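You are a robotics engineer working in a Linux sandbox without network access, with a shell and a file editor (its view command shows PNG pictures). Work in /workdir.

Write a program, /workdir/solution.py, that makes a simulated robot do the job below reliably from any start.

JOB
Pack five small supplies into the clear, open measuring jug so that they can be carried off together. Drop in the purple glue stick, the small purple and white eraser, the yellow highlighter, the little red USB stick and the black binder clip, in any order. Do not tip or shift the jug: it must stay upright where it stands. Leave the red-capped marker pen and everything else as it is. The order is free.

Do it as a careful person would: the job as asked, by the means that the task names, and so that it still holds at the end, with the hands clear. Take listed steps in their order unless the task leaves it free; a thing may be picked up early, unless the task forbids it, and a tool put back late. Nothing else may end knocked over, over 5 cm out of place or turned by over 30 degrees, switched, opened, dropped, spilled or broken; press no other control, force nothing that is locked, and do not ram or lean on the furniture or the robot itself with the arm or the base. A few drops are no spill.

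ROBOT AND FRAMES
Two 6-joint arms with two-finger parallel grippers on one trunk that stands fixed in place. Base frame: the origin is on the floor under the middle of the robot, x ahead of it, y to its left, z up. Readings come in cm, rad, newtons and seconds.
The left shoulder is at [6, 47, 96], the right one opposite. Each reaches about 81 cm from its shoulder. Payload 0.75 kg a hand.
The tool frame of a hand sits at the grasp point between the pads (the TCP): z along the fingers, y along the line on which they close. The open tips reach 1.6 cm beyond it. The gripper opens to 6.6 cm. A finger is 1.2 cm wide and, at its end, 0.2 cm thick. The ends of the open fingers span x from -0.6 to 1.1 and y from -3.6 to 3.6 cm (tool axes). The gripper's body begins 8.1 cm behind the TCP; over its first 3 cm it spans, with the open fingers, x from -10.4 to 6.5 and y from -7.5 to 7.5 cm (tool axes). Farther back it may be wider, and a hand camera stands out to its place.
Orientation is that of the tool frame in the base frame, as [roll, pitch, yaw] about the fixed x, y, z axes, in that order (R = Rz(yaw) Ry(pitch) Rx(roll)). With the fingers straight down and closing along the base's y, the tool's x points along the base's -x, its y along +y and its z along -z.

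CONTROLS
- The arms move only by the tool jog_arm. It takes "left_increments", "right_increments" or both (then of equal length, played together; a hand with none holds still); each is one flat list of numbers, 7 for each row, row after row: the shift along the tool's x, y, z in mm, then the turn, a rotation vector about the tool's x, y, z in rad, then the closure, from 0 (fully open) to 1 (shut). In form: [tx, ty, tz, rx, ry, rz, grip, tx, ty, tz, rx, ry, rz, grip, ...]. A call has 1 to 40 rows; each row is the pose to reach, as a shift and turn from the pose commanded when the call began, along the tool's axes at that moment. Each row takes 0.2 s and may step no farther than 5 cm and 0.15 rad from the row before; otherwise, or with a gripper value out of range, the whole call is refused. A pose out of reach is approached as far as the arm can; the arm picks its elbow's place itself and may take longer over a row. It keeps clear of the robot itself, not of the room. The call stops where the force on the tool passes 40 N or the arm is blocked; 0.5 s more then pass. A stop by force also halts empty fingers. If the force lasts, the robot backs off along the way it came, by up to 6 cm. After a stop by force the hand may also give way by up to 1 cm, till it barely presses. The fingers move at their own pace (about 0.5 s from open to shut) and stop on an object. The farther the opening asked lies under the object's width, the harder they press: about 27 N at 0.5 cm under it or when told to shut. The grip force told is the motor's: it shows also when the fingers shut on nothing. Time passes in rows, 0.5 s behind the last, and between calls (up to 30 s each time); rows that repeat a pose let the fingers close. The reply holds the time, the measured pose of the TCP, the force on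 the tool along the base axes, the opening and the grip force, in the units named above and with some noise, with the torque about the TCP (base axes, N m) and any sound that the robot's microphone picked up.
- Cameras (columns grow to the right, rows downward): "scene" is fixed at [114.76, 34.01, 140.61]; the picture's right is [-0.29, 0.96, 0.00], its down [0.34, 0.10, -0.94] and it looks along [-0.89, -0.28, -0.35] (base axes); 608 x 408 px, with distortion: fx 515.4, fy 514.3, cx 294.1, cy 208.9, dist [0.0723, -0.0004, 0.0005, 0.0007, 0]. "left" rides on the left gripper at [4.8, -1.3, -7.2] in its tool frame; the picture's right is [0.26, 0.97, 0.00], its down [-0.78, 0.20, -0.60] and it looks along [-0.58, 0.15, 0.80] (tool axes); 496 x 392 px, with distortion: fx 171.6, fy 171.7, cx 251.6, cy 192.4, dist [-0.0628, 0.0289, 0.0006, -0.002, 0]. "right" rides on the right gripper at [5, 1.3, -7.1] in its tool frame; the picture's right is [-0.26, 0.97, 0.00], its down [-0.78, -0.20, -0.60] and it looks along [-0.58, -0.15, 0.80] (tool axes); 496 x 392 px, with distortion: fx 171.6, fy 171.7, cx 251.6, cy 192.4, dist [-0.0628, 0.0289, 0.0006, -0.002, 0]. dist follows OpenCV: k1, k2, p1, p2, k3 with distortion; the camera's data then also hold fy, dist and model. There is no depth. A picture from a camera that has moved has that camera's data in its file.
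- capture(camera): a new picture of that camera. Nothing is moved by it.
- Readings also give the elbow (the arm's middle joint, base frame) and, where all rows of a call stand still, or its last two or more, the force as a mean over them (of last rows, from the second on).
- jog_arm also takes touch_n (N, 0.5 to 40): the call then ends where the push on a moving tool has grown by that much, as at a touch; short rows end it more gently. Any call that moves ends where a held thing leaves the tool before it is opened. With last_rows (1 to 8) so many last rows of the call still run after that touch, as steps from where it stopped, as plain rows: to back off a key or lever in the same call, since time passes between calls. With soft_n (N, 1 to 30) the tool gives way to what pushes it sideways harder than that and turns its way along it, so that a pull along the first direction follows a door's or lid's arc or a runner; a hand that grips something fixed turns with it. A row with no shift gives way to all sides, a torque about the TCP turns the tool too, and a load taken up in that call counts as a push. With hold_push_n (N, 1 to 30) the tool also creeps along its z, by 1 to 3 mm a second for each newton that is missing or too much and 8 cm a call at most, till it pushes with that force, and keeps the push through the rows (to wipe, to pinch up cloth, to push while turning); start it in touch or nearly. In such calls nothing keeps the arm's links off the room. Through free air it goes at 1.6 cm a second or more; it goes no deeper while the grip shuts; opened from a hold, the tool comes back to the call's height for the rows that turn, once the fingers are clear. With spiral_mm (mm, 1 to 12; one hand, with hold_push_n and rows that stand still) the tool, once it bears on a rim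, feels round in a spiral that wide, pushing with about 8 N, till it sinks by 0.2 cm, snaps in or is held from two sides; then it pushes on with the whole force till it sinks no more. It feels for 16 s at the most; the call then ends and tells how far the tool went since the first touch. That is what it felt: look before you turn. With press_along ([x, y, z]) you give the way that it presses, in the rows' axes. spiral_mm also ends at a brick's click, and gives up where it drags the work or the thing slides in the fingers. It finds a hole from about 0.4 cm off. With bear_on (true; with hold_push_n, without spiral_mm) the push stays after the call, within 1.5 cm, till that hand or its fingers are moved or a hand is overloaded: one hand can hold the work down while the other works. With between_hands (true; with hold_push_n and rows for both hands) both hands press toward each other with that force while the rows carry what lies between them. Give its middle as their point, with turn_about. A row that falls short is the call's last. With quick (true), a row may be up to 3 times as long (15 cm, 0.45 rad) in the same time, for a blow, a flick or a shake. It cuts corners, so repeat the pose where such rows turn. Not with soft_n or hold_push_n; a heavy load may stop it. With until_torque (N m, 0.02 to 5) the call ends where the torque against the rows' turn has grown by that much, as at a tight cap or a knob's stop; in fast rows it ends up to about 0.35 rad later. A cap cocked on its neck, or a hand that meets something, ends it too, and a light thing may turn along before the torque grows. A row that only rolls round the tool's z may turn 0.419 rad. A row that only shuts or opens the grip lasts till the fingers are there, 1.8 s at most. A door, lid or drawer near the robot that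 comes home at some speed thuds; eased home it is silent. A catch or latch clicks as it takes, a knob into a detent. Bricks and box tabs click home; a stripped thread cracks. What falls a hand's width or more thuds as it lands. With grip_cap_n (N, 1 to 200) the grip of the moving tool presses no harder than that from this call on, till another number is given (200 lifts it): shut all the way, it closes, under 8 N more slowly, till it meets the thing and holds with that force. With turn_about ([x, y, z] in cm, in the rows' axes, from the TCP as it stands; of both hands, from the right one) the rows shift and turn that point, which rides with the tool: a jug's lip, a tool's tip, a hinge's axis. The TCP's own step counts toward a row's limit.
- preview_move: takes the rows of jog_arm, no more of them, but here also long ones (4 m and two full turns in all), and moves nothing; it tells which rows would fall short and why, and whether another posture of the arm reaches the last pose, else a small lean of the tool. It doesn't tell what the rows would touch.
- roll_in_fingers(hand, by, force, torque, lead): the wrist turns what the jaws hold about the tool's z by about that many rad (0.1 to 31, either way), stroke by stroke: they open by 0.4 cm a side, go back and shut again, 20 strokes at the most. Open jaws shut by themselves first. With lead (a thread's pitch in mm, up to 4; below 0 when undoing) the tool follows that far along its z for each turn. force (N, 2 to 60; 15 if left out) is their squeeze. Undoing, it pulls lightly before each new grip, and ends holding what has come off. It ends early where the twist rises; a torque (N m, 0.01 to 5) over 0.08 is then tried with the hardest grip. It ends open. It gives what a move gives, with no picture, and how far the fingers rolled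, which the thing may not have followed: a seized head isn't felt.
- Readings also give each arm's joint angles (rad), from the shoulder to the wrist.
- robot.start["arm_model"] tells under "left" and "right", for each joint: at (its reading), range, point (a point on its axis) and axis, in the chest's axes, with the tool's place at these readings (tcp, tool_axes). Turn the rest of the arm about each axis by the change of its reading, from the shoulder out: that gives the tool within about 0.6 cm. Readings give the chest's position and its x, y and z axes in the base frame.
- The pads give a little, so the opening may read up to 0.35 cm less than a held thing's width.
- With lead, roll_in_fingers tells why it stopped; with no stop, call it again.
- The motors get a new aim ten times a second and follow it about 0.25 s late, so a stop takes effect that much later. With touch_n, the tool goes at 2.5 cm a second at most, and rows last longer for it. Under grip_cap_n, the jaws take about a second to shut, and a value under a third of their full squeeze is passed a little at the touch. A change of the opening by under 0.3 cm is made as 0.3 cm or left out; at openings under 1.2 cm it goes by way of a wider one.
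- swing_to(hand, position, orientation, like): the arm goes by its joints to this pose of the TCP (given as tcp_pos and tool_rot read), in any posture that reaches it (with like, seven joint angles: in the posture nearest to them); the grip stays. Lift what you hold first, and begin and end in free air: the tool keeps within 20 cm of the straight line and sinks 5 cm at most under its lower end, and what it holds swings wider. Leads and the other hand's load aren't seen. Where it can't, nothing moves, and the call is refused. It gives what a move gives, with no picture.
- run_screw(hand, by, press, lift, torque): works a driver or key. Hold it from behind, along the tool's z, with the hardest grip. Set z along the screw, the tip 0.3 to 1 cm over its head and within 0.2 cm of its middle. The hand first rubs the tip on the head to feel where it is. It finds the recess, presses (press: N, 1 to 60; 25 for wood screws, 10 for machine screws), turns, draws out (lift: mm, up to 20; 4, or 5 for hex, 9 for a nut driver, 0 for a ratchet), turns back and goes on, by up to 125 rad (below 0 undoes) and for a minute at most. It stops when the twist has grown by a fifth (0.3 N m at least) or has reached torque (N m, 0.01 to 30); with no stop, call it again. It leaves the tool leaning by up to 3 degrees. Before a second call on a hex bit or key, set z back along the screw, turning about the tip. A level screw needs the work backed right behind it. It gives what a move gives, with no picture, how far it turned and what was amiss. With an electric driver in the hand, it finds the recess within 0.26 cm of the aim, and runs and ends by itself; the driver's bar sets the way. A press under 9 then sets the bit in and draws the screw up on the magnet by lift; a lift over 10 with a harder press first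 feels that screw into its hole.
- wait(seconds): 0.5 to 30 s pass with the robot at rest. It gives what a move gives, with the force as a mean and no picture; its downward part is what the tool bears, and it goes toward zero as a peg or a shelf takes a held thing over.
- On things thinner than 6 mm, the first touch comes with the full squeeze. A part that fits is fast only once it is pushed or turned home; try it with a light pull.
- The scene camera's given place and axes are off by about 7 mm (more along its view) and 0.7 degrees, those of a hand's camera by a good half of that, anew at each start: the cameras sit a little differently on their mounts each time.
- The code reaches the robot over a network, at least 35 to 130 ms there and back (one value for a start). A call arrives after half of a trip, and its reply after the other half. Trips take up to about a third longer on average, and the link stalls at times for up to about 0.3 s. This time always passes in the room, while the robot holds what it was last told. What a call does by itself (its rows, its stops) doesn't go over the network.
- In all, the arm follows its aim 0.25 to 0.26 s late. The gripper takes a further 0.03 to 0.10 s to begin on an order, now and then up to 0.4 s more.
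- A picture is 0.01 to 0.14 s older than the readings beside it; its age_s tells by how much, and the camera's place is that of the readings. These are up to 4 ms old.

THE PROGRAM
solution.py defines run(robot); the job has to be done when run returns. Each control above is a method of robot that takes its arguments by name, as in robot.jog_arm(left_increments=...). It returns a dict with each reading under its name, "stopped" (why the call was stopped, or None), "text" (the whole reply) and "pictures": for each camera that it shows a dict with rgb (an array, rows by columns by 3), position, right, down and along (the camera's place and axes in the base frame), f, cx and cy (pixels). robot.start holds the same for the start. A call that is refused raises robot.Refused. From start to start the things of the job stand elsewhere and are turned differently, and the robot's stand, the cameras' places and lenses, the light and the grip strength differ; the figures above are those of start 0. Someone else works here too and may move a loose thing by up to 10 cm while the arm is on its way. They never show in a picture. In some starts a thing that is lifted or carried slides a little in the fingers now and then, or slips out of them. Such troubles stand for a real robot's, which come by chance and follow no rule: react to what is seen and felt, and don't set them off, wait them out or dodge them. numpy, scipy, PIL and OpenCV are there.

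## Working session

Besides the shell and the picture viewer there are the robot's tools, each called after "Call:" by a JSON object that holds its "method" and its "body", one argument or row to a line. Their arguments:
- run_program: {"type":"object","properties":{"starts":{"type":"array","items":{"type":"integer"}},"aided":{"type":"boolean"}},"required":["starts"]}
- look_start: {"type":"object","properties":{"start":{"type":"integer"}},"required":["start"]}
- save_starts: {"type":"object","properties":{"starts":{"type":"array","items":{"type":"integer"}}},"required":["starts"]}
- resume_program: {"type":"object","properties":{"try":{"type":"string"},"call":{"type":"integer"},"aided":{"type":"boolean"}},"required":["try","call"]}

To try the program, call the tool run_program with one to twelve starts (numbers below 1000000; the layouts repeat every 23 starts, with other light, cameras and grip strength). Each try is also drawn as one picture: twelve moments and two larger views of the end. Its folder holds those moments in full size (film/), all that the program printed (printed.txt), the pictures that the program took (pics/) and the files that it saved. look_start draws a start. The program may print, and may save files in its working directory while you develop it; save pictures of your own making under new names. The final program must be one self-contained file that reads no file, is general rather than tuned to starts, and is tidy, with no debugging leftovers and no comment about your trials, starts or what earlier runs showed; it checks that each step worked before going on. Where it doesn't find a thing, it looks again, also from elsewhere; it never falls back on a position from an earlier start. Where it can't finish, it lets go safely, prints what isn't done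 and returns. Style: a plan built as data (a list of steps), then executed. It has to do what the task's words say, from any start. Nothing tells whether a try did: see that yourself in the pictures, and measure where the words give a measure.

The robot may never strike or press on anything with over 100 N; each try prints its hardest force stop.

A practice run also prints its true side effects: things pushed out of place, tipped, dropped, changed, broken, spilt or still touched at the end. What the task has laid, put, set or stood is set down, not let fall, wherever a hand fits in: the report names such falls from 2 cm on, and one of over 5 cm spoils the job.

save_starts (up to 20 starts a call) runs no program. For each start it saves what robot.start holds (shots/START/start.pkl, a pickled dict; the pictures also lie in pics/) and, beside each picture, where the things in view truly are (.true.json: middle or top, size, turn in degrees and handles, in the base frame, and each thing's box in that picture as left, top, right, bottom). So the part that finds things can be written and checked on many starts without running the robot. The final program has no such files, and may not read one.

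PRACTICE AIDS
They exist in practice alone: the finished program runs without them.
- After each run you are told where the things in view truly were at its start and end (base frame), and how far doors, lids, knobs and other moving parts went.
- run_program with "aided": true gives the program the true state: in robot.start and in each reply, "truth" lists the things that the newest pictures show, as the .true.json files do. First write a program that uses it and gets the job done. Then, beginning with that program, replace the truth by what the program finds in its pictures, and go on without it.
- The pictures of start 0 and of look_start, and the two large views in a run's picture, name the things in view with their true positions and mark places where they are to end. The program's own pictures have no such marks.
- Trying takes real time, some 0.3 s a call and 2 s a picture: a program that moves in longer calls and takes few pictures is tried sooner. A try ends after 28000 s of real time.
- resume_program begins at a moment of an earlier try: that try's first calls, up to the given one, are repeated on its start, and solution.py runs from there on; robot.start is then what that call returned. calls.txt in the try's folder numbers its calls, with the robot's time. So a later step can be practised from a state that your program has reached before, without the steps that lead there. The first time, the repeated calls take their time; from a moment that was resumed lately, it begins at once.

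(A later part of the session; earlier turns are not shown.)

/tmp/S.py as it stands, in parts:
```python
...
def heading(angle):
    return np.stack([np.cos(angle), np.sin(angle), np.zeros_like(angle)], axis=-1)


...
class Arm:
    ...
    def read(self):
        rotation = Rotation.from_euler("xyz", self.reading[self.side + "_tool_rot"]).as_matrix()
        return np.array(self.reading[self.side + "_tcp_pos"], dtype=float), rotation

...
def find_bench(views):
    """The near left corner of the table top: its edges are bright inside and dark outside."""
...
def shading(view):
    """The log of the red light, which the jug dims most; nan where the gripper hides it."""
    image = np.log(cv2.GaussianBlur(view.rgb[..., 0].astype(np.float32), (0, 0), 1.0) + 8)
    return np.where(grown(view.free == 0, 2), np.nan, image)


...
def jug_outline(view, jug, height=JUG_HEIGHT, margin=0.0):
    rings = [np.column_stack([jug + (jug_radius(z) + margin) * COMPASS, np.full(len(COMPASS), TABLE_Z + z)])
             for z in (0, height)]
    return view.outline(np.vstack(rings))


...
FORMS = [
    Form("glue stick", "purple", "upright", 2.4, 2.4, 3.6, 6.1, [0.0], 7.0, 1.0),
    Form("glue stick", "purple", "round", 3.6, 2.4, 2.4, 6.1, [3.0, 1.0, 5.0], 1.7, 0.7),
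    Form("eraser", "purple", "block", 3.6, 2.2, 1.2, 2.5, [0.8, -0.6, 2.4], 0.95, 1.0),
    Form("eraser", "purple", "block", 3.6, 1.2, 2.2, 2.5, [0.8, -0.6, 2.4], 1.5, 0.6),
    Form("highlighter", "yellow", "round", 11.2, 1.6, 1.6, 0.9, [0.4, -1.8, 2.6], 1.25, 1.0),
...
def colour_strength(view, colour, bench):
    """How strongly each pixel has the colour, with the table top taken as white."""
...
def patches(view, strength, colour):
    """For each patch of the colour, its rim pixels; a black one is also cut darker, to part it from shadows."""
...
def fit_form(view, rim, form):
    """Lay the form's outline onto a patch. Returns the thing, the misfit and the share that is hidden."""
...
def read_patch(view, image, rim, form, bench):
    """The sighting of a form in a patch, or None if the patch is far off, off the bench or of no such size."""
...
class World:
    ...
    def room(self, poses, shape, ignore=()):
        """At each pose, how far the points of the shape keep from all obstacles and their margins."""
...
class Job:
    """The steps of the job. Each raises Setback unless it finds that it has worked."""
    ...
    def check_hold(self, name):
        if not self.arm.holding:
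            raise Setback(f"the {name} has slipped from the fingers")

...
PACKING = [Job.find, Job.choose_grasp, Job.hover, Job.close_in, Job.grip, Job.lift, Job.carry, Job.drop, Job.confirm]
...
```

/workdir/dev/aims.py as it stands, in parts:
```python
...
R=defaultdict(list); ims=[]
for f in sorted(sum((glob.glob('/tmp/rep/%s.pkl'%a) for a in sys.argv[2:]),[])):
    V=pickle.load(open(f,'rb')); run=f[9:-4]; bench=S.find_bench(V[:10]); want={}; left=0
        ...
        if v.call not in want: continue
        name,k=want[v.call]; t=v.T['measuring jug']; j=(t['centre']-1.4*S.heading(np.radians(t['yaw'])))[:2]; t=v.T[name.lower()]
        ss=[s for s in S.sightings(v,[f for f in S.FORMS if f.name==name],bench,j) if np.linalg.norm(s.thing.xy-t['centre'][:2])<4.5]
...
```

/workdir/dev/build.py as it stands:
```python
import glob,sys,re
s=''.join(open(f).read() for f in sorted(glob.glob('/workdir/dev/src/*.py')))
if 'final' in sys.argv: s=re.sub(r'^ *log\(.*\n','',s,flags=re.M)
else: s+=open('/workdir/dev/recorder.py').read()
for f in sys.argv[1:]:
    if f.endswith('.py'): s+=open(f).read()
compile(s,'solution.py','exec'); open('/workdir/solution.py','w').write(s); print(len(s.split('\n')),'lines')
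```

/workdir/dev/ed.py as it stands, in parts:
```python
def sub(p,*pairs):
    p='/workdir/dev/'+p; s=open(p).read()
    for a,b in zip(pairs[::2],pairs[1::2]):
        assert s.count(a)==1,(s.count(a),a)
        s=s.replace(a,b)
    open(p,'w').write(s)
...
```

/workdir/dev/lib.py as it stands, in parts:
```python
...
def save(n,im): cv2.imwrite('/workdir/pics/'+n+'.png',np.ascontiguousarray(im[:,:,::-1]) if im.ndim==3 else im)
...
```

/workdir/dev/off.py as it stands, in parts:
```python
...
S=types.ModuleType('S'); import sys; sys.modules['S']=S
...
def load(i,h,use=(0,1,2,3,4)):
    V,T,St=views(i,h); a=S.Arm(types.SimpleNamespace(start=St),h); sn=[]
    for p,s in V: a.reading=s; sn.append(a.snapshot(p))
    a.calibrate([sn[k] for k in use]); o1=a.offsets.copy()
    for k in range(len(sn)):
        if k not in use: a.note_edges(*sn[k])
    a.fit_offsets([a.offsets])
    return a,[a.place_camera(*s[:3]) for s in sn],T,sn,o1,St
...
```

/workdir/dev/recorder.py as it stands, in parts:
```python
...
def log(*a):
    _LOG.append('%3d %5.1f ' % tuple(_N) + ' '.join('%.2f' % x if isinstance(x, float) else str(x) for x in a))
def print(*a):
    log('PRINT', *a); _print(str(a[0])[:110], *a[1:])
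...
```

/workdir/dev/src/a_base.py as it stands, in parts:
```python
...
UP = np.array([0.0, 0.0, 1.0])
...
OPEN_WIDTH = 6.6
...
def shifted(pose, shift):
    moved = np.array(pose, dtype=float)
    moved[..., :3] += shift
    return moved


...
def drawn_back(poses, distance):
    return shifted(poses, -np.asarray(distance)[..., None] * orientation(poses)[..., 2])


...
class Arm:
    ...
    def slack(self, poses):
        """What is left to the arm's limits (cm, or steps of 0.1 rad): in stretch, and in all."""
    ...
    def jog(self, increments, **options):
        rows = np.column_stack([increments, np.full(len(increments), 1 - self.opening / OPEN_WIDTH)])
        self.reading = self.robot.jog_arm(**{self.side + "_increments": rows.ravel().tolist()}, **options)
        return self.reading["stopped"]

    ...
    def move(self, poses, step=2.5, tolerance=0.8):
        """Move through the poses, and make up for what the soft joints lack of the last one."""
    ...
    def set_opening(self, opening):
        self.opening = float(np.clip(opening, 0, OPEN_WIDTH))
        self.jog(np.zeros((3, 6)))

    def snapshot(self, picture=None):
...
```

```bash
cd /workdir/dev; python aims.py 0.3 '011*'; cat > t14.py <<'E'
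import pickle,sys,numpy as np
from off import S
from lib import *
np.set_printoptions(precision=2,suppress=True)
run,call,colour=sys.argv[1],int(sys.argv[2]),sys.argv[3]
V=pickle.load(open('/tmp/rep/%s.pkl'%run,'rb')); bench=S.find_bench(V[:10]); v=[v for v in V if v.call==call][0]
t=v.T['measuring jug']; j=(t['centre']-1.4*S.heading(np.radians(t['yaw'])))[:2]
st=S.colour_strength(v,colour,bench); o=S.jug_outline(v,j); im=v.rgb.copy(); im[o]=im[o]//2+np.uint8([0,80,0])
for rims in S.patches(v,st,colour):
    for r in rims:
        cv2.polylines(im,[r.astype(np.int32)],True,(255,0,0),1)
        for f in S.FORMS:
            if f.colour==colour:
                s=S.read_patch(v,S.shading(v),r,f,bench)
                if s: print(r.mean(0),S.FORMS.index(f),s.thing.xy,np.degrees(s.thing.yaw).round(),'q %.2f'%s.quality,np.array(S.fit_form(v,r,f)[1:]))
save('z',np.hstack([im,np.repeat((np.clip(st,0,1)*255).astype(np.uint8)[...,None],3,2)]))
E
cp /workdir/pics/z.png /workdir/pics/y.png; python t14.py 011_start28 156 black
```

```text
011_start23 34 highlighter 1 0.49 [-1.82  0.43] -0 4
011_start27 97 eraser 2 0.27 [-0.09 -0.23] -1 2
011_start28 156 binder clip 1 0.00 [nan nan] nan 
011_start31 52 highlighter 1 0.76 [1.56 0.07] 0 4
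011_start32 36 highlighter 1 0.08 [0.14 0.33] 4 4
011_start32 138 binder clip 2 0.09 [ 0.26 -0.15] -11 7
011_start5 82 eraser 1 0.29 [-0.47 -0.1 ] -2 2
011_start5 134 binder clip 1 0.09 [ 2.22 -1.86] 47 7
('USB stick', 1) 12 q [0.55 0.64 0.77] mean [ 0.05  0.13 -0.41] sd [0.28 0.23 0.47]
('USB stick', 2) 14 q [0.37 0.4  0.64] mean [ 0.06  0.1  -0.19] sd [0.29 0.25 0.83]
('binder clip', 1) 14 q [0.   0.22 0.67] mean [ 0.35 -0.04  3.64] sd [ 0.57  0.66 12.88]
('binder clip', 2) 17 q [0.09 0.41 0.68] mean [ 0.28  0.11 -1.41] sd [0.2  0.32 3.6 ]
('eraser', 1) 13 q [0.29 0.33 0.65] mean [ 0.1  -0.13 -0.79] sd [0.47 0.29 1.16]
('eraser', 2) 13 q [0.27 0.33 0.61] mean [ 0.17 -0.13 -0.03] sd [0.45 0.34 1.08]
('glue stick', 1) 12 q [0.67 0.69 0.79] mean [ 0.01 -0.01  0.  ] sd [0.4  0.12 0.  ]
('glue stick', 2) 12 q [0.63 0.71 0.77] mean [0.02 0.11 0.  ] sd [0.42 0.1  0.  ]
('highlighter', 1) 18 q [0.08 0.46 0.76] mean [ 0.36 -0.05  0.26] sd [0.72 0.25 0.91]
('highlighter', 2) 18 q [0.5  0.72 0.78] mean [ 0.37 -0.12 -0.09] sd [0.52 0.19 0.39]
[425.16 105.72] 8 [ 56.49 -10.64] 626.0 q 0.00 [5.16 0.67]
[424.38 106.86] 7 [57.58 -9.64] 371.0 q 0.00 [5.44 0.67]
[424.38 106.86] 8 [ 56.52 -10.58] 626.0 q 0.00 [5.11 0.67]
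[247.45 132.6 ] 7 [ 53.63 -24.16] 84.0 q 0.03 [0.4 0. ]
[247.45 132.6 ] 8 [ 52.7  -24.03] 402.0 q 0.03 [0.28 0.  ]
[245.17 138.06] 7 [ 54.08 -24.24] 86.0 q 0.04 [0.38 0.  ]
[245.17 138.06] 8 [ 53.12 -24.11] 216.0 q 0.02 [0.37 0.  ]
[243.94 137.71] 7 [ 54.08 -24.37] 86.0 q 0.03 [0.41 0.  ]
[243.94 137.71] 8 [ 53.11 -24.22] 403.0 q 0.01 [0.48 0.  ]
[478.54 115.38] 7 [67.8   2.52] 277.0 q 0.02 [0.07 0.71]
[478.54 115.38] 8 [67.25  2.05] 185.0 q 0.00 [0.37 0.71]
[478.62 115.31] 7 [67.8   2.52] 277.0 q 0.02 [0.07 0.71]
[478.62 115.31] 8 [67.25  2.05] 185.0 q 0.00 [0.37 0.71]
```

View /workdir/pics/z.png

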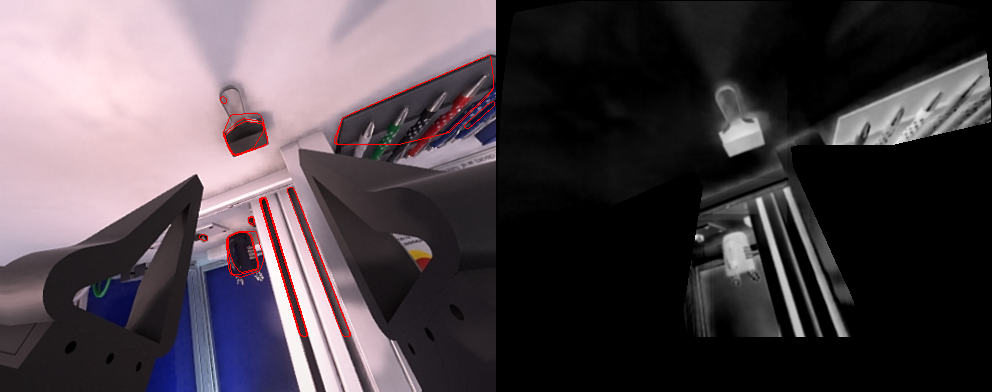

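View /workdir/pics/y.png

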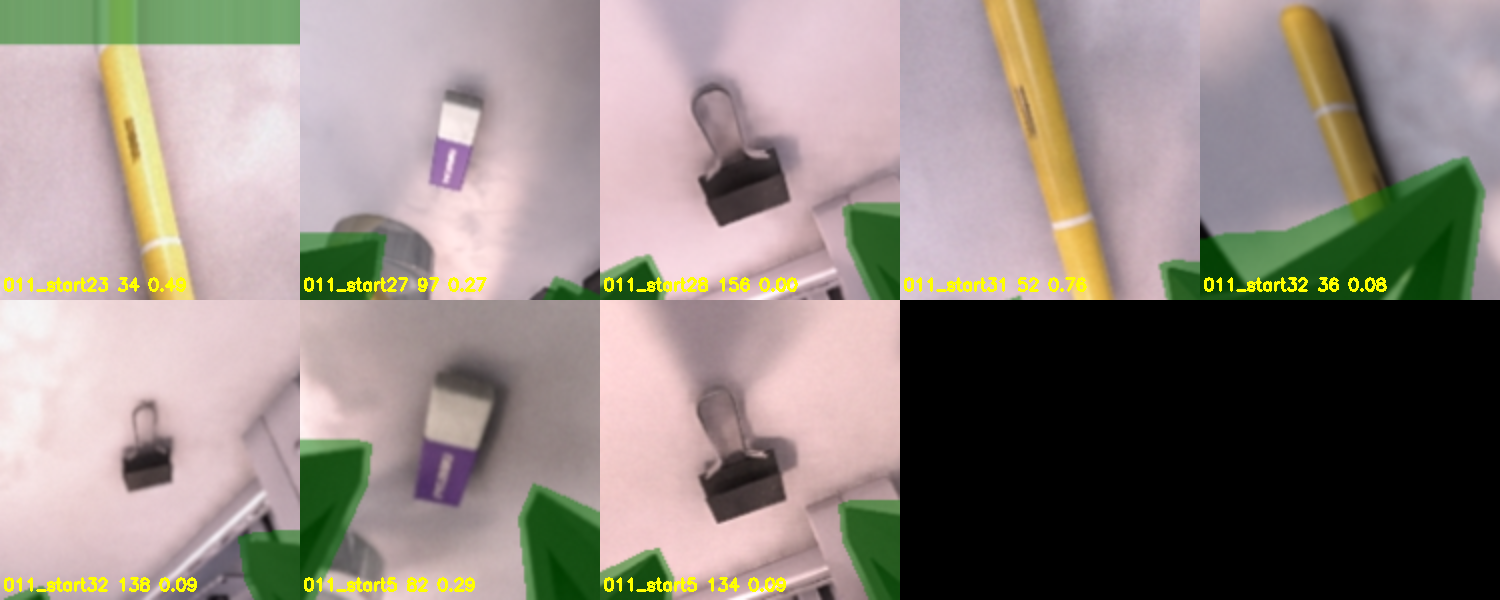

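```bash
cd /workdir/dev; cat ed.py; python - <<'E'
from ed import *
sub('src/a_base.py','''        self.opening = float(np.clip(opening, 0, OPEN_WIDTH))
        self.jog(np.zeros((3, 6)))
''','''        """A stop by force halts the fingers too, so they are then told once more."""
        self.opening = float(np.clip(opening, 0, OPEN_WIDTH))
        if self.jog(np.zeros((3, 6))):
            self.jog(np.zeros((3, 6)))
''')
E
grep -n -A6 "def set_opening" src/a_base.py
cat > slip.py <<'E'

# practice harness: the first lift of each thing lets it go again from a few cm
_lift = Job.lift; _done = set(); _rng = [None]
def _slip_lift(job, name):
    arm = job.arm
    if _rng[0] is None: _rng[0] = np.random.default_rng(int(abs(job.world.bench[1]) * 1000))
    rng = _rng[0]
    if name in _done: return _lift(job, name)
    _done.add(name)
    p = shifted(arm.pose, rng.uniform(3.5, 5.5) * UP)
    for _ in range(30):
        q = p.copy(); q[3:5] += rng.normal(0, 0.3, 2)
        if job.world.room(q, arm.shape) > 0.3 and arm.slack(q)[1] > 0: p = q; break
    arm.move([shifted(arm.pose, 3 * UP), p], step=1.5, tolerance=1.5)
    arm.set_opening(arm.width + 1.5); arm.move(drawn_back(arm.pose, 5.0), tolerance=2); arm.set_opening(0)
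    log('HARNESS let go', name)
    job.check_hold(name)
_slip_lift.__name__ = 'lift'
PACKING[PACKING.index(_lift)] = _slip_lift
E
python build.py slip.py
```

```text
def sub(p,*pairs):
    p='/workdir/dev/'+p; s=open(p).read()
    for a,b in zip(pairs[::2],pairs[1::2]):
        assert s.count(a)==1,(s.count(a),a)
        s=s.replace(a,b)
    open(p,'w').write(s)
def between(p,a,b,new):
    p='/workdir/dev/'+p; s=open(p).read(); i=s.index(a); j=s.index(b,i) if b else len(s)
    open(p,'w').write(s[:i]+new+s[j:])
382:    def set_opening(self, opening):
383-        """A stop by force halts the fingers too, so they are then told once more."""
384-        self.opening = float(np.clip(opening, 0, OPEN_WIDTH))
385-        if self.jog(np.zeros((3, 6))):
386-            self.jog(np.zeros((3, 6)))
387-
388-    def snapshot(self, picture=None):
1386 lines
```

Call:
{"method": "run_program", "body": {
  "starts": [34,46,47,48,49,50],
  "aided": true
}}

```text
start 34: the program ran to its end; ended at 848 s after 579 calls; force stops 0; side effects: none; picture: runs/012_start34/film.png
truly, at the start (base frame, cm): glue stick middle [59.0, 19.9, 89.8], turned 39.0 degrees; measuring jug middle [51.6, -3.6, 92.2], turned -178.0 degrees; eraser middle [45.5, 7.4, 85.6], turned 173.0 degrees; highlighter middle [57.0, -17.4, 85.8], turned 114.0 degrees; usb stick middle [39.8, -14.7, 85.4], turned 118.0 degrees; binder clip middle [49.7, -34.9, 85.8], turned -141.0 degrees; marker pen middle [49.0, 22.0, 85.9], turned 0.0 degrees
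truly, at the end (base frame, cm): glue stick middle [52.2, -5.8, 89.9], turned -58.0 degrees; measuring jug middle [51.7, -3.6, 92.2], turned -178.0 degrees; eraser middle [55.3, -3.8, 88.4], turned 148.0 degrees; highlighter middle [52.5, -2.8, 90.0], turned -121.0 degrees; marker pen middle [49.0, 22.0, 85.9], turned 0.0 degrees
truly, parts that move: pen case lid turns from 0 (shut) to 100 (open) degrees: -0 at the start, -0 to -0 on the way, -0 at the end; pen case lid turns from 0 (shut) to 100 (open) degrees: -0 at the start, -0 to -0 on the way, -0 at the end; pen case lid turns from 0 (shut) to 100 (open) degrees: -0 at the start, -0 to -0 on the way, -0 at the end; pen button slides from 0 (shut) to 5 (open) mm: -0 at the start, -0 to -0 on the way, -0 at the end; emergency stop slides from 0 (shut) to 8 (open) mm: 0 at the start, 0 to 0 on the way, 0 at the end; main switch turns from 0 (shut) to 90 (open) degrees: 90 at the start, 90 to 90 on the way, 90 at the end; top drawer unit drawer slides from 0 (shut) to 455 (open) mm: 0 at the start, 0 to 0 on the way, 0 at the end
lift: the highlighter has slipped from the fingers
lift: the glue stick has slipped from the fingers
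lift: the eraser has slipped from the fingers
lift: the USB stick has slipped from the fingers
lift: the binder clip has slipped from the fingers
hover: the binder clip does not show well from here
hover: the binder clip does not show well from here
find: the binder clip is not to be seen on the table
find: the binder clip is not to be seen on the table
hover: the binder clip lies otherwise than it did
hover: the binder clip does not show well from here
hover: the binder clip does not show well from here
All five supplies are in the jug.
calls [579, 847.6] cpu 98

start 46: the program ran to its end; ended at 814 s after 583 calls; force stops 0; side effects: none; picture: runs/012_start46/film.png
truly, at the start (base frame, cm): glue stick middle [52.4, 4.6, 89.8], turned -77.0 degrees; measuring jug middle [37.0, 2.2, 92.2], turned 82.0 degrees; eraser middle [35.3, 15.9, 85.6], turned -24.0 degrees; highlighter middle [49.6, -26.7, 85.8], turned 139.0 degrees; usb stick middle [33.3, -14.5, 85.4], turned -41.0 degrees; binder clip middle [39.0, -35.0, 85.8], turned 177.0 degrees; marker pen middle [44.0, 27.0, 85.9], turned 0.0 degrees
truly, at the end (base frame, cm): glue stick middle [37.0, -0.7, 91.6], turned -85.0 degrees; measuring jug middle [37.0, 2.2, 92.2], turned 82.0 degrees; highlighter middle [37.1, 0.9, 90.0], turned 62.0 degrees; usb stick middle [34.5, -12.9, 85.9], turned -79.0 degrees; marker pen middle [44.0, 27.0, 85.9], turned 0.0 degrees
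truly, parts that move: pen case lid turns from 0 (shut) to 100 (open) degrees: -0 at the start, -0 to -0 on the way, -0 at the end; pen case lid turns from 0 (shut) to 100 (open) degrees: -0 at the start, -0 to -0 on the way, -0 at the end; pen case lid turns from 0 (shut) to 100 (open) degrees: -0 at the start, -0 to -0 on the way, -0 at the end; pen button slides from 0 (shut) to 5 (open) mm: -0 at the start, -0 to -0 on the way, -0 at the end; top drawer unit drawer slides from 0 (shut) to 455 (open) mm: 0 at the start, 0 to 0 on the way, 0 at the end; main switch turns from 0 (shut) to 90 (open) degrees: 90 at the start, 90 to 90 on the way, 90 at the end; emergency stop slides from 0 (shut) to 8 (open) mm: 0 at the start, 0 to 0 on the way, 0 at the end
lift: the highlighter has slipped from the fingers
lift: the glue stick has slipped from the fingers
close_in: the glue stick is not where it was
close_in: the glue stick is not where it was
lift: the eraser has slipped from the fingers
lift: the USB stick has slipped from the fingers
grip: the fingers did not get the USB stick
hover: the USB stick does not show well from here
hover: the USB stick does not show well from here
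lift: the binder clip has slipped from the fingers
grip: the fingers did not get the USB stick
find: the USB stick is not to be seen on the table
find: the USB stick is not to be seen on the table
hover: the USB stick does not show well from here
find: the USB stick is not to be seen on the table
find: the USB stick is not to be seen on the table
hover: the USB stick does not show well from here
find: the USB stick is not to be seen on the table
Not done: still to pack: USB stick
calls [583, 814.0] cpu 64

start 47: the program ran to its end; ended at 762 s after 504 calls; force stops 0; side effects: none; picture: runs/012_start47/film.png
truly, at the start (base frame, cm): glue stick middle [54.0, 20.9, 89.8], turned -160.0 degrees; measuring jug middle [41.0, -0.2, 92.2], turned -73.0 degrees; eraser middle [34.3, 24.5, 85.6], turned -83.0 degrees; highlighter middle [47.8, -30.7, 85.8], turned -61.0 degrees; usb stick middle [33.3, -24.2, 85.4], turned 129.0 degrees; binder clip middle [39.3, -22.6, 85.8], turned 177.0 degrees; marker pen middle [44.0, 27.0, 85.9], turned 0.0 degrees
truly, at the end (base frame, cm): glue stick middle [40.9, -0.5, 91.8], turned -120.0 degrees; measuring jug middle [41.0, -0.2, 92.2], turned -72.0 degrees; eraser middle [37.6, 2.1, 88.6], turned 57.0 degrees; highlighter middle [40.6, 1.5, 90.0], turned -125.0 degrees; usb stick middle [33.4, -23.8, 85.9], turned 157.0 degrees; binder clip middle [40.8, 4.2, 87.9], turned 136.0 degrees; marker pen middle [44.0, 27.0, 85.9], turned 0.0 degrees
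truly, parts that move: pen case lid turns from 0 (shut) to 100 (open) degrees: -0 at the start, -0 to -0 on the way, -0 at the end; pen case lid turns from 0 (shut) to 100 (open) degrees: -0 at the start, -0 to -0 on the way, -0 at the end; pen case lid turns from 0 (shut) to 100 (open) degrees: -0 at the start, -0 to -0 on the way, -0 at the end; pen button slides from 0 (shut) to 5 (open) mm: -0 at the start, -0 to -0 on the way, -0 at the end; main switch turns from 0 (shut) to 90 (open) degrees: 90 at the start, 90 to 90 on the way, 90 at the end
lift: the highlighter has slipped from the fingers
lift: the glue stick has slipped from the fingers
lift: the eraser has slipped from the fingers
lift: the USB stick has slipped from the fingers
hover: the USB stick does not show well from here
hover: the USB stick does not show well from here
hover: the USB stick does not show well from here
lift: the binder clip has slipped from the fingers
hover: the USB stick does not show well from here
hover: the USB stick does not show well from here
grip: the fingers did not get the USB stick
hover: the USB stick does not show well from here
hover: the USB stick is not where it was
hover: the USB stick does not show well from here
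grip: the fingers did not get the USB stick
hover: the USB stick does not show well from here
Not done: still to pack: USB stick
calls [504, 762.4] cpu 50

start 48: the program ran to its end; ended at 800 s after 556 calls; force stops 0; side effects: none; picture: runs/012_start48/film.png
truly, at the start (base frame, cm): glue stick middle [53.9, 25.2, 89.8], turned 132.0 degrees; measuring jug middle [39.2, 3.9, 92.2], turned 176.0 degrees; eraser middle [35.8, 18.0, 85.6], turned -48.0 degrees; highlighter middle [50.6, -22.3, 85.8], turned 54.0 degrees; usb stick middle [39.6, -17.3, 85.4], turned 29.0 degrees; binder clip middle [33.7, -24.3, 85.8], turned 75.0 degrees
truly, at the end (base frame, cm): glue stick middle [43.9, 10.6, 86.3], turned -129.0 degrees; measuring jug middle [39.2, 3.9, 92.2], turned 176.0 degrees; highlighter middle [40.6, 4.1, 90.0], turned -119.0 degrees; usb stick middle [41.2, 0.7, 88.3], turned 14.0 degrees; binder clip middle [41.7, 2.2, 89.0], turned -87.0 degrees; marker pen middle [44.0, 32.0, 85.9], turned 0.0 degrees
truly, parts that move: pen case lid turns from 0 (shut) to 100 (open) degrees: -0 at the start, -0 to -0 on the way, -0 at the end; pen case lid turns from 0 (shut) to 100 (open) degrees: -0 at the start, -0 to -0 on the way, -0 at the end; pen case lid turns from 0 (shut) to 100 (open) degrees: -0 at the start, -0 to -0 on the way, -0 at the end; emergency stop slides from 0 (shut) to 8 (open) mm: 0 at the start, 0 to 0 on the way, 0 at the end; pen case lid turns from 0 (shut) to 100 (open) degrees: -0 at the start, -0 to -0 on the way, -0 at the end; main switch turns from 0 (shut) to 90 (open) degrees: 90 at the start, 90 to 90 on the way, 90 at the end; top drawer unit drawer slides from 0 (shut) to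 455 (open) mm: 0 at the start, 0 to 0 on the way, 0 at the end; pen button slides from 0 (shut) to 5 (open) mm: -0 at the start, -0 to -0 on the way, -0 at the end
lift: the highlighter has slipped from the fingers
lift: the glue stick has slipped from the fingers
find: the glue stick is not to be seen on the table
find: the glue stick is not to be seen on the table
choose_grasp: no hand can get at the glue stick
lift: the eraser has slipped from the fingers
lift: the USB stick has slipped from the fingers
lift: the binder clip has slipped from the fingers
find: the binder clip is not to be seen on the table
hover: the binder clip is not where it was
hover: the glue stick is not where it was
hover: the glue stick is not where it was
find: the glue stick is not to be seen on the table
hover: the glue stick is not where it was
hover: the glue stick is not where it was
hover: the glue stick is not where it was
hover: the glue stick is not where it was
hover: the hand has no room at the glue stick
Not done: still to pack: glue stick
calls [556, 800.0] cpu 74

start 49: the program ran to its end; ended at 824 s after 583 calls; force stops 0; side effects: usb stick on the floor; picture: runs/012_start49/film.png
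truly, at the start (base frame, cm): glue stick middle [56.1, 9.4, 89.8], turned -129.0 degrees; measuring jug middle [45.3, -5.4, 92.2], turned 3.0 degrees; eraser middle [55.0, 16.3, 85.6], turned 74.0 degrees; highlighter middle [58.7, -16.0, 85.8], turned -86.0 degrees; usb stick middle [40.2, -18.2, 85.4], turned 97.0 degrees; binder clip middle [41.7, -31.5, 85.8], turned 121.0 degrees; marker pen middle [49.0, 22.0, 85.9], turned 0.0 degrees
truly, at the end (base frame, cm): glue stick middle [43.3, -6.7, 91.4], turned 44.0 degrees; measuring jug middle [45.3, -5.4, 92.2], turned 3.0 degrees; eraser middle [42.3, -4.2, 88.7], turned -169.0 degrees; highlighter middle [44.1, -5.5, 90.0], turned 45.0 degrees; binder clip middle [41.3, -6.2, 92.5], turned -59.0 degrees; marker pen middle [49.1, 21.8, 85.9], turned 0.0 degrees
truly, parts that move: pen case lid turns from 0 (shut) to 100 (open) degrees: -0 at the start, -0 to -0 on the way, -0 at the end; pen button slides from 0 (shut) to 5 (open) mm: -0 at the start, -0 to -0 on the way, -0 at the end; emergency stop slides from 0 (shut) to 8 (open) mm: 0 at the start, 0 to 0 on the way, 0 at the end; pen case lid turns from 0 (shut) to 100 (open) degrees: -0 at the start, -0 to -0 on the way, -0 at the end; pen case lid turns from 0 (shut) to 100 (open) degrees: -0 at the start, -0 to -0 on the way, -0 at the end; top drawer unit drawer slides from 0 (shut) to 455 (open) mm: 0 at the start, 0 to 0 on the way, 0 at the end
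lift: the highlighter has slipped from the fingers
lift: the glue stick has slipped from the fingers
grip: the fingers did not get the eraser
lift: the eraser has slipped from the fingers
lift: the USB stick has slipped from the fingers
find: the USB stick is not to be seen on the table
find: the USB stick is not to be seen on the table
find: the USB stick is not to be seen on the table
lift: the binder clip has slipped from the fingers
hover: the hand has no room at the binder clip
find: the USB stick is not to be seen on the table
find: the USB stick is not to be seen on the table
find: the USB stick is not to be seen on the table
find: the USB stick is not to be seen on the table
find: the USB stick is not to be seen on the table
find: the USB stick is not to be seen on the table
find: the USB stick is not to be seen on the table
find: the USB stick is not to be seen on the table
Not done: still to pack: USB stick
calls [583, 823.8] cpu 69

start 50: the program ran to its end; ended at 447 s after 303 calls; force stops 0; side effects: none; picture: runs/012_start50/film.png
truly, at the start (base frame, cm): glue stick middle [43.7, 17.8, 89.8], turned 83.0 degrees; measuring jug middle [42.1, -1.4, 92.2], turned -4.0 degrees; eraser middle [44.2, 11.9, 85.6], turned 97.0 degrees; highlighter middle [48.8, -27.2, 85.8], turned 95.0 degrees; usb stick middle [38.3, -15.7, 85.4], turned 42.0 degrees; binder clip middle [40.4, -22.8, 85.8], turned -15.0 degrees; marker pen middle [44.0, 27.0, 85.9], turned 0.0 degrees
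truly, at the end (base frame, cm): glue stick middle [40.4, -0.8, 88.8], turned 12.0 degrees; measuring jug middle [42.0, -1.4, 92.2], turned -4.0 degrees; eraser middle [38.2, -2.8, 89.3], turned -54.0 degrees; highlighter middle [41.6, -2.1, 90.2], turned -136.0 degrees; usb stick middle [37.3, -1.9, 90.3], turned 107.0 degrees; binder clip middle [39.4, 0.9, 87.9], turned -138.0 degrees; marker pen middle [44.0, 27.0, 85.9], turned 0.0 degrees
truly, parts that move: pen case lid turns from 0 (shut) to 100 (open) degrees: -0 at the start, -0 to -0 on the way, -0 at the end; pen case lid turns from 0 (shut) to 100 (open) degrees: -0 at the start, -0 to -0 on the way, -0 at the end; pen case lid turns from 0 (shut) to 100 (open) degrees: -0 at the start, -0 to -0 on the way, -0 at the end; emergency stop slides from 0 (shut) to 8 (open) mm: 0 at the start, 0 to 0 on the way, 0 at the end; pen button slides from 0 (shut) to 5 (open) mm: -0 at the start, -0 to -0 on the way, -0 at the end; main switch turns from 0 (shut) to 90 (open) degrees: 90 at the start, 90 to 90 on the way, 90 at the end
lift: the highlighter has slipped from the fingers
close_in: the highlighter is not where it was
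lift: the glue stick has slipped from the fingers
hover: the glue stick does not show well from here
lift: the eraser has slipped from the fingers
hover: the hand has no room at the USB stick
lift: the USB stick has slipped from the fingers
lift: the binder clip has slipped from the fingers
All five supplies are in the jug.
calls [303, 446.7] cpu 24
```

```bash
cd /workdir/dev; python replay.py '012*' ; for s in 34 46 47 48 49 50; do echo == $s; python - <<E
import re
L=open('/workdir/runs/012_start$s/log.txt').read().split('\n')
for i,l in enumerate(L):
    if 'HARNESS' in l:
        n=l.split('let go ')[1].lower()
        pre=[x for x in L[:i] if 'truth '+n in x][-4:]
        post=[]
        for x in L[i:]:
            if ' grip ' in x: break
            if 'truth '+n in x: post.append(x)
        print(n,l.split()[0],' | '.join(x.split()[0]+re.sub(' +',' ',x[x.index('['):]) for x in pre[-2:]+post[:1]+post[-1:]))
E
done
```

```text
== 34
highlighter 42 39[ 56.6 -17.2 87.9 102. 10. ] | 40[ 56.5 -17. 85.9 101. 0. ] | 58[ 56.5 -17. 85.8 99. 0. ] | 58[ 56.5 -17. 85.8 99. 0. ]
glue stick 89 87[57.5 19.1 89.9 37. 1. ] | 88[57.5 19. 89.8 37. 0. ] | 102[57.5 18.9 89.9 37. 0. ] | 102[57.5 18.9 89.9 37. 0. ]
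eraser 132 129[ 45.4 6.9 90.6 170. 18. ] | 130[ 45. 7.4 85.6 170. 0. ] | 148[ 45. 7.5 85.6 168. 0. ] | 148[ 45. 7.5 85.6 168. 0. ]
usb stick 174 171[ 39.6 -13.8 88. 125. 39. ] | 172[ 39.6 -14. 85.4 114. 0. ] | 188[ 39.5 -14. 85.5 114. 0. ] | 188[ 39.5 -14. 85.5 114. 0. ]
binder clip 243 240[ 49.3 -35.2 90.3 -140. 20. ] | 241[ 49.5 -35. 86.6 59. 90. ] | 540[ 49.7 -34.8 86.6 -128. 89. ] | 540[ 49.7 -34.8 86.6 -128. 89. ]
== 46
highlighter 42 39[ 49.6 -26.6 87.9 142. 11. ] | 40[ 49.8 -26.6 85.9 144. 0. ] | 58[ 49.7 -26.6 85.9 144. 3. ] | 58[ 49.7 -26.6 85.9 144. 3. ]
glue stick 85 83[ 52.8 2.7 89.9 -78. 1. ] | 84[ 52.8 2.7 89.8 -78. 0. ] | 122[ 52.9 2.7 89.9 -78. 0. ] | 122[ 52.9 2.7 89.9 -78. 0. ]
eraser 151 148[ 35.2 15.9 89. -26. 9. ] | 149[ 35.3 15.4 85.6 -24. 0. ] | 167[ 35.4 15.5 85.6 -25. 0. ] | 167[ 35.4 15.5 85.6 -25. 0. ]
usb stick 195 192[ 33.7 -14.4 88.1 -45. 28. ] | 193[ 34.8 -13.5 85.9 -56. 90. ] | 238[ 34.7 -13.4 85.9 -59. 90. ] | 238[ 34.7 -13.4 85.9 -59. 90. ]
binder clip 309 306[ 39. -34.3 89.8 171. 35. ] | 307[ 40. -37.3 85.8 168. 0. ] | 323[ 39.6 -37.1 85.9 166. 0. ] | 323[ 39.6 -37.1 85.9 166. 0. ]
== 47
highlighter 42 39[ 47.9 -30.8 89.6 -58. 7. ] | 40[ 48.5 -30.3 85.8 -60. 54. ] | 56[ 48.6 -30.4 85.8 -56. 52. ] | 56[ 48.6 -30.4 85.8 -56. 52. ]
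glue stick 83 81[ 53.5 22.5 89.9 -158. 3. ] | 82[ 53.6 22.3 89.8 -158. 0. ] | 98[ 53.6 22.3 89.9 -158. 1. ] | 98[ 53.6 22.3 89.9 -158. 1. ]
eraser 126 123[ 34. 25.1 89.8 -81. 5. ] | 124[ 33.5 25.2 85.6 -67. 0. ] | 142[ 33.5 25.2 85.6 -66. 0. ] | 142[ 33.5 25.2 85.6 -66. 0. ]
usb stick 171 168[ 33.3 -24.1 89.8 131. 18. ] | 169[ 33.5 -23.5 85.9 162. 90. ]
binder clip 263 260[ 39.1 -22.8 89.7 176. 3. ] | 261[ 39. -24.3 85.8 165. 0. ] | 279[ 38.8 -24.3 85.9 164. 0. ] | 279[ 38.8 -24.3 85.9 164. 0. ]
== 48
highlighter 43 40[ 50.7 -22.9 88.5 50. 21. ] | 41[ 50.5 -23.3 85.8 50. 18. ] | 59[ 50.7 -23.4 85.8 54. 22. ] | 59[ 50.7 -23.4 85.8 54. 22. ]
glue stick 88 87[ 43.8 10.4 86.3 -129. 90. ] | 88[ 43.9 10.6 86.3 -129. 90. ]
eraser 174 171[ 35.6 18.4 88.9 -48. 2. ] | 172[ 35.6 18.4 85.6 -48. 0. ]
usb stick 217 214[ 39.6 -17.2 89.2 27. 13. ] | 215[ 40.2 -17.6 85.4 -7. 0. ] | 231[ 40.2 -17.6 85.5 -7. 0. ] | 231[ 40.2 -17.6 85.5 -7. 0. ]
binder clip 258 255[ 33.2 -24.3 91.1 78. 20. ] | 256[ 29.4 -23.8 85.5 58. 8. ] | 331[ 29.2 -24.2 85.4 60. 10. ] | 331[ 29.2 -24.2 85.4 60. 10. ]
== 49
highlighter 44 41[ 58.8 -16.3 89.9 -95. 12. ] | 42[ 58.8 -16.1 85.9 -95. 0. ] | 61[ 58.7 -15.9 85.9 -107. 5. ] | 61[ 58.7 -15.9 85.9 -107. 5. ]
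glue stick 93 90[ 57.3 9.8 93.8 -123. 21. ] | 91[ 53.4 10.6 86.3 -77. 90. ] | 107[ 53.5 10.5 86.2 -76. 90. ] | 107[ 53.5 10.5 86.2 -76. 90. ]
eraser 149 146[55.8 7.2 89.6 85. 27. ] | 147[55.9 6.9 85.6 45. 0. ] | 163[55.2 7.1 85.7 84. 7. ] | 163[55.2 7.1 85.7 84. 7. ]
usb stick 191 189[ 38.7 -14.5 10.8 -125. 110. ] | 190[ 65.9 -8.2 0.4 10. 180. ]
binder clip 294 291[ 41.6 -31.7 88.3 122. 6. ] | 292[ 41.1 -32.1 85.8 115. 0. ] | 318[ 41.1 -32. 85.9 113. 2. ] | 318[ 41.1 -32. 85.9 113. 2. ]
== 50
highlighter 43 40[ 48.3 -27.4 88.7 96. 6. ] | 41[ 48.1 -27.4 85.9 95. 0. ] | 54[ 51.2 -22.8 85.9 93. 0. ] | 72[ 54.2 -19.2 85.8 76. 2. ]
glue stick 99 97[43.5 16.3 89.9 73. 0. ] | 98[43.5 16.3 89.8 73. 0. ] | 121[43.6 16.5 89.9 72. 1. ] | 121[43.6 16.5 89.9 72. 1. ]
eraser 147 144[44.2 11.7 87.7 97. 18. ] | 145[44.2 11.4 85.6 97. 0. ] | 164[44.4 11.3 85.6 97. 0. ] | 164[44.4 11.3 85.6 97. 0. ]
usb stick 202 199[ 38.3 -16.1 88.2 40. 2. ] | 200[ 38.3 -16.1 85.4 38. 0. ] | 218[ 38.5 -16.2 85.5 34. 1. ] | 218[ 38.5 -16.2 85.5 34. 1. ]
binder clip 244 241[ 40. -22.4 90.5 -18. 36. ] | 242[ 41.9 -18.6 85.8 -10. 0. ] | 260[ 42. -18.6 85.9 -10. 0. ] | 260[ 42. -18.6 85.9 -10. 0. ]
```

```bash
cd /workdir/dev; python aims.py 0.25 '012*' | cut -c1-120
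```

```text
012_start34 140 eraser 2 0.22 [-0.82 -0.53] -0 2
012_start34 279 binder clip 2 0.08 [0.47 0.07] 22 8
012_start34 313 binder clip 2 0.10 [ 0.03 -0.2 ] 5 8
012_start34 430 binder clip 2 0.21 [0.73 0.71] 77 7
012_start34 464 binder clip 2 0.14 [-0.02 -0.33] 0 8
012_start34 499 binder clip 2 0.08 [ 0.39 -0.2 ] 13 8
012_start34 533 binder clip 2 0.25 [ 0.01 -0.05] 2 8
012_start34 536 binder clip 1 0.25 [3.36 0.26] -2 8
012_start46 94 glue stick 1 0.00 [nan nan] nan 
012_start46 107 glue stick 1 0.00 [nan nan] nan 
012_start46 231 USB stick 2 0.19 [-1.18  0.06] -2 5
012_start46 234 USB stick 1 0.18 [-1.1   0.03] -3 5
012_start46 257 USB stick 2 0.06 [-0.35 -0.06] 3 5
012_start46 291 USB stick 2 0.11 [-0.57  0.  ] 6 5
012_start46 366 USB stick 2 0.32 [-1.15  0.21] -7 5
012_start46 368 USB stick 1 0.24 [-1.19  0.24] -8 5
012_start46 462 USB stick 2 0.08 [-0.65 -0.08] 2 5
012_start46 552 USB stick 2 0.13 [-0.73 -0.08] 1 5
012_start47 207 USB stick 2 0.16 [-0.49  0.4 ] -0 5
012_start47 229 USB stick 2 0.12 [0.17 0.22] -1 5
012_start47 246 USB stick 2 0.15 [-0.65  0.3 ] 3 5
012_start47 324 USB stick 2 0.10 [0.02 0.24] 0 5
012_start47 341 USB stick 2 0.11 [0.32 0.23] -0 5
012_start47 376 USB stick 2 0.22 [-1.36  0.22] -3 5
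012_start47 379 USB stick 1 0.19 [-1.27  0.19] -3 5
012_start47 406 USB stick 2 0.10 [-0.01  0.24] 3 5
012_start47 421 USB stick 2 0.24 [-1.97  0.09] -2 5
012_start47 454 USB stick 2 0.14 [-0.41  0.33] -1 5
012_start47 476 USB stick 2 0.21 [0.66 0.09] -2 5
012_start47 479 USB stick 1 0.15 [0.67 0.05] -2 5
012_start47 502 USB stick 2 0.09 [0.1  0.19] 3 5
012_start48 310 binder clip 2 0.00 [nan nan] nan 
012_start48 325 binder clip 2 0.22 [ 0.49 -0.19] -1 7
012_start48 327 binder clip 1 0.25 [ 0.45 -0.08] 2 7
012_start48 374 glue stick 2 0.23 [-0.16 -0.1 ] 89 1
012_start48 408 glue stick 2 0.20 [-0.21 -0.1 ] 90 1
012_start48 445 glue stick 2 0.20 [-0.16 -0.17] 88 1
012_start48 479 glue stick 2 0.06 [4.  3.6] 7 1
012_start48 512 glue stick 2 0.37 [-0.1  2.3] 0 0
012_start48 521 glue stick 2 0.21 [-0.16 -0.1 ] -90 1
012_start48 554 glue stick 2 0.38 [-0.63  2.21] 0 0
012_start49 101 glue stick 2 0.62 [ 0.02 -0.48] 90 1
012_start49 103 glue stick 1 0.54 [-0.08 -0.47] -90 1
012_start50 108 glue stick 2 0.16 [ 0.19 -0.52] 0 0
012_start50 115 glue stick 2 0.71 [-0.99  0.98] 0 0
('USB stick', 1) 13 q [0.15 0.19 0.64] mean [-0.18  0.14 -1.26] sd [0.62 0.12 2.35]
('USB stick', 2) 27 q [0.06 0.1  0.21] mean [-0.29  0.16  0.17] sd [0.6  0.15 2.36]
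('binder clip', 1) 12 q [0.25 0.27 0.63] mean [ 0.39 -0.12 -1.07] sd [0.92 0.25 2.56]
('binder clip', 2) 19 q [0.   0.08 0.59] mean [ 0.17 -0.11  7.23] sd [ 0.29  0.34 17.91]
('eraser', 1) 13 q [0.32 0.39 0.83] mean [ 0.15 -0.13 -0.24] sd [0.56 0.33 1.1 ]
('eraser', 2) 13 q [0.22 0.38 0.59] mean [ 0.19 -0.14  0.08] sd [0.52 0.28 1.1 ]
('glue stick', 1) 13 q [0.   0.11 0.79] mean [-0.09  0.07 -8.16] sd [ 0.47  0.29 25.82]
('glue stick', 2) 21 q [0.06 0.2  0.71] mean [ 0.1   0.42 13.04] sd [ 0.96  1.01 41.65]
('highlighter', 1) 13 q [0.3  0.35 0.71] mean [0.33 0.04 0.56] sd [0.44 0.08 0.78]
('highlighter', 2) 13 q [0.37 0.52 0.7 ] mean [0.24 0.06 0.43] sd [0.47 0.13 0.75]
```

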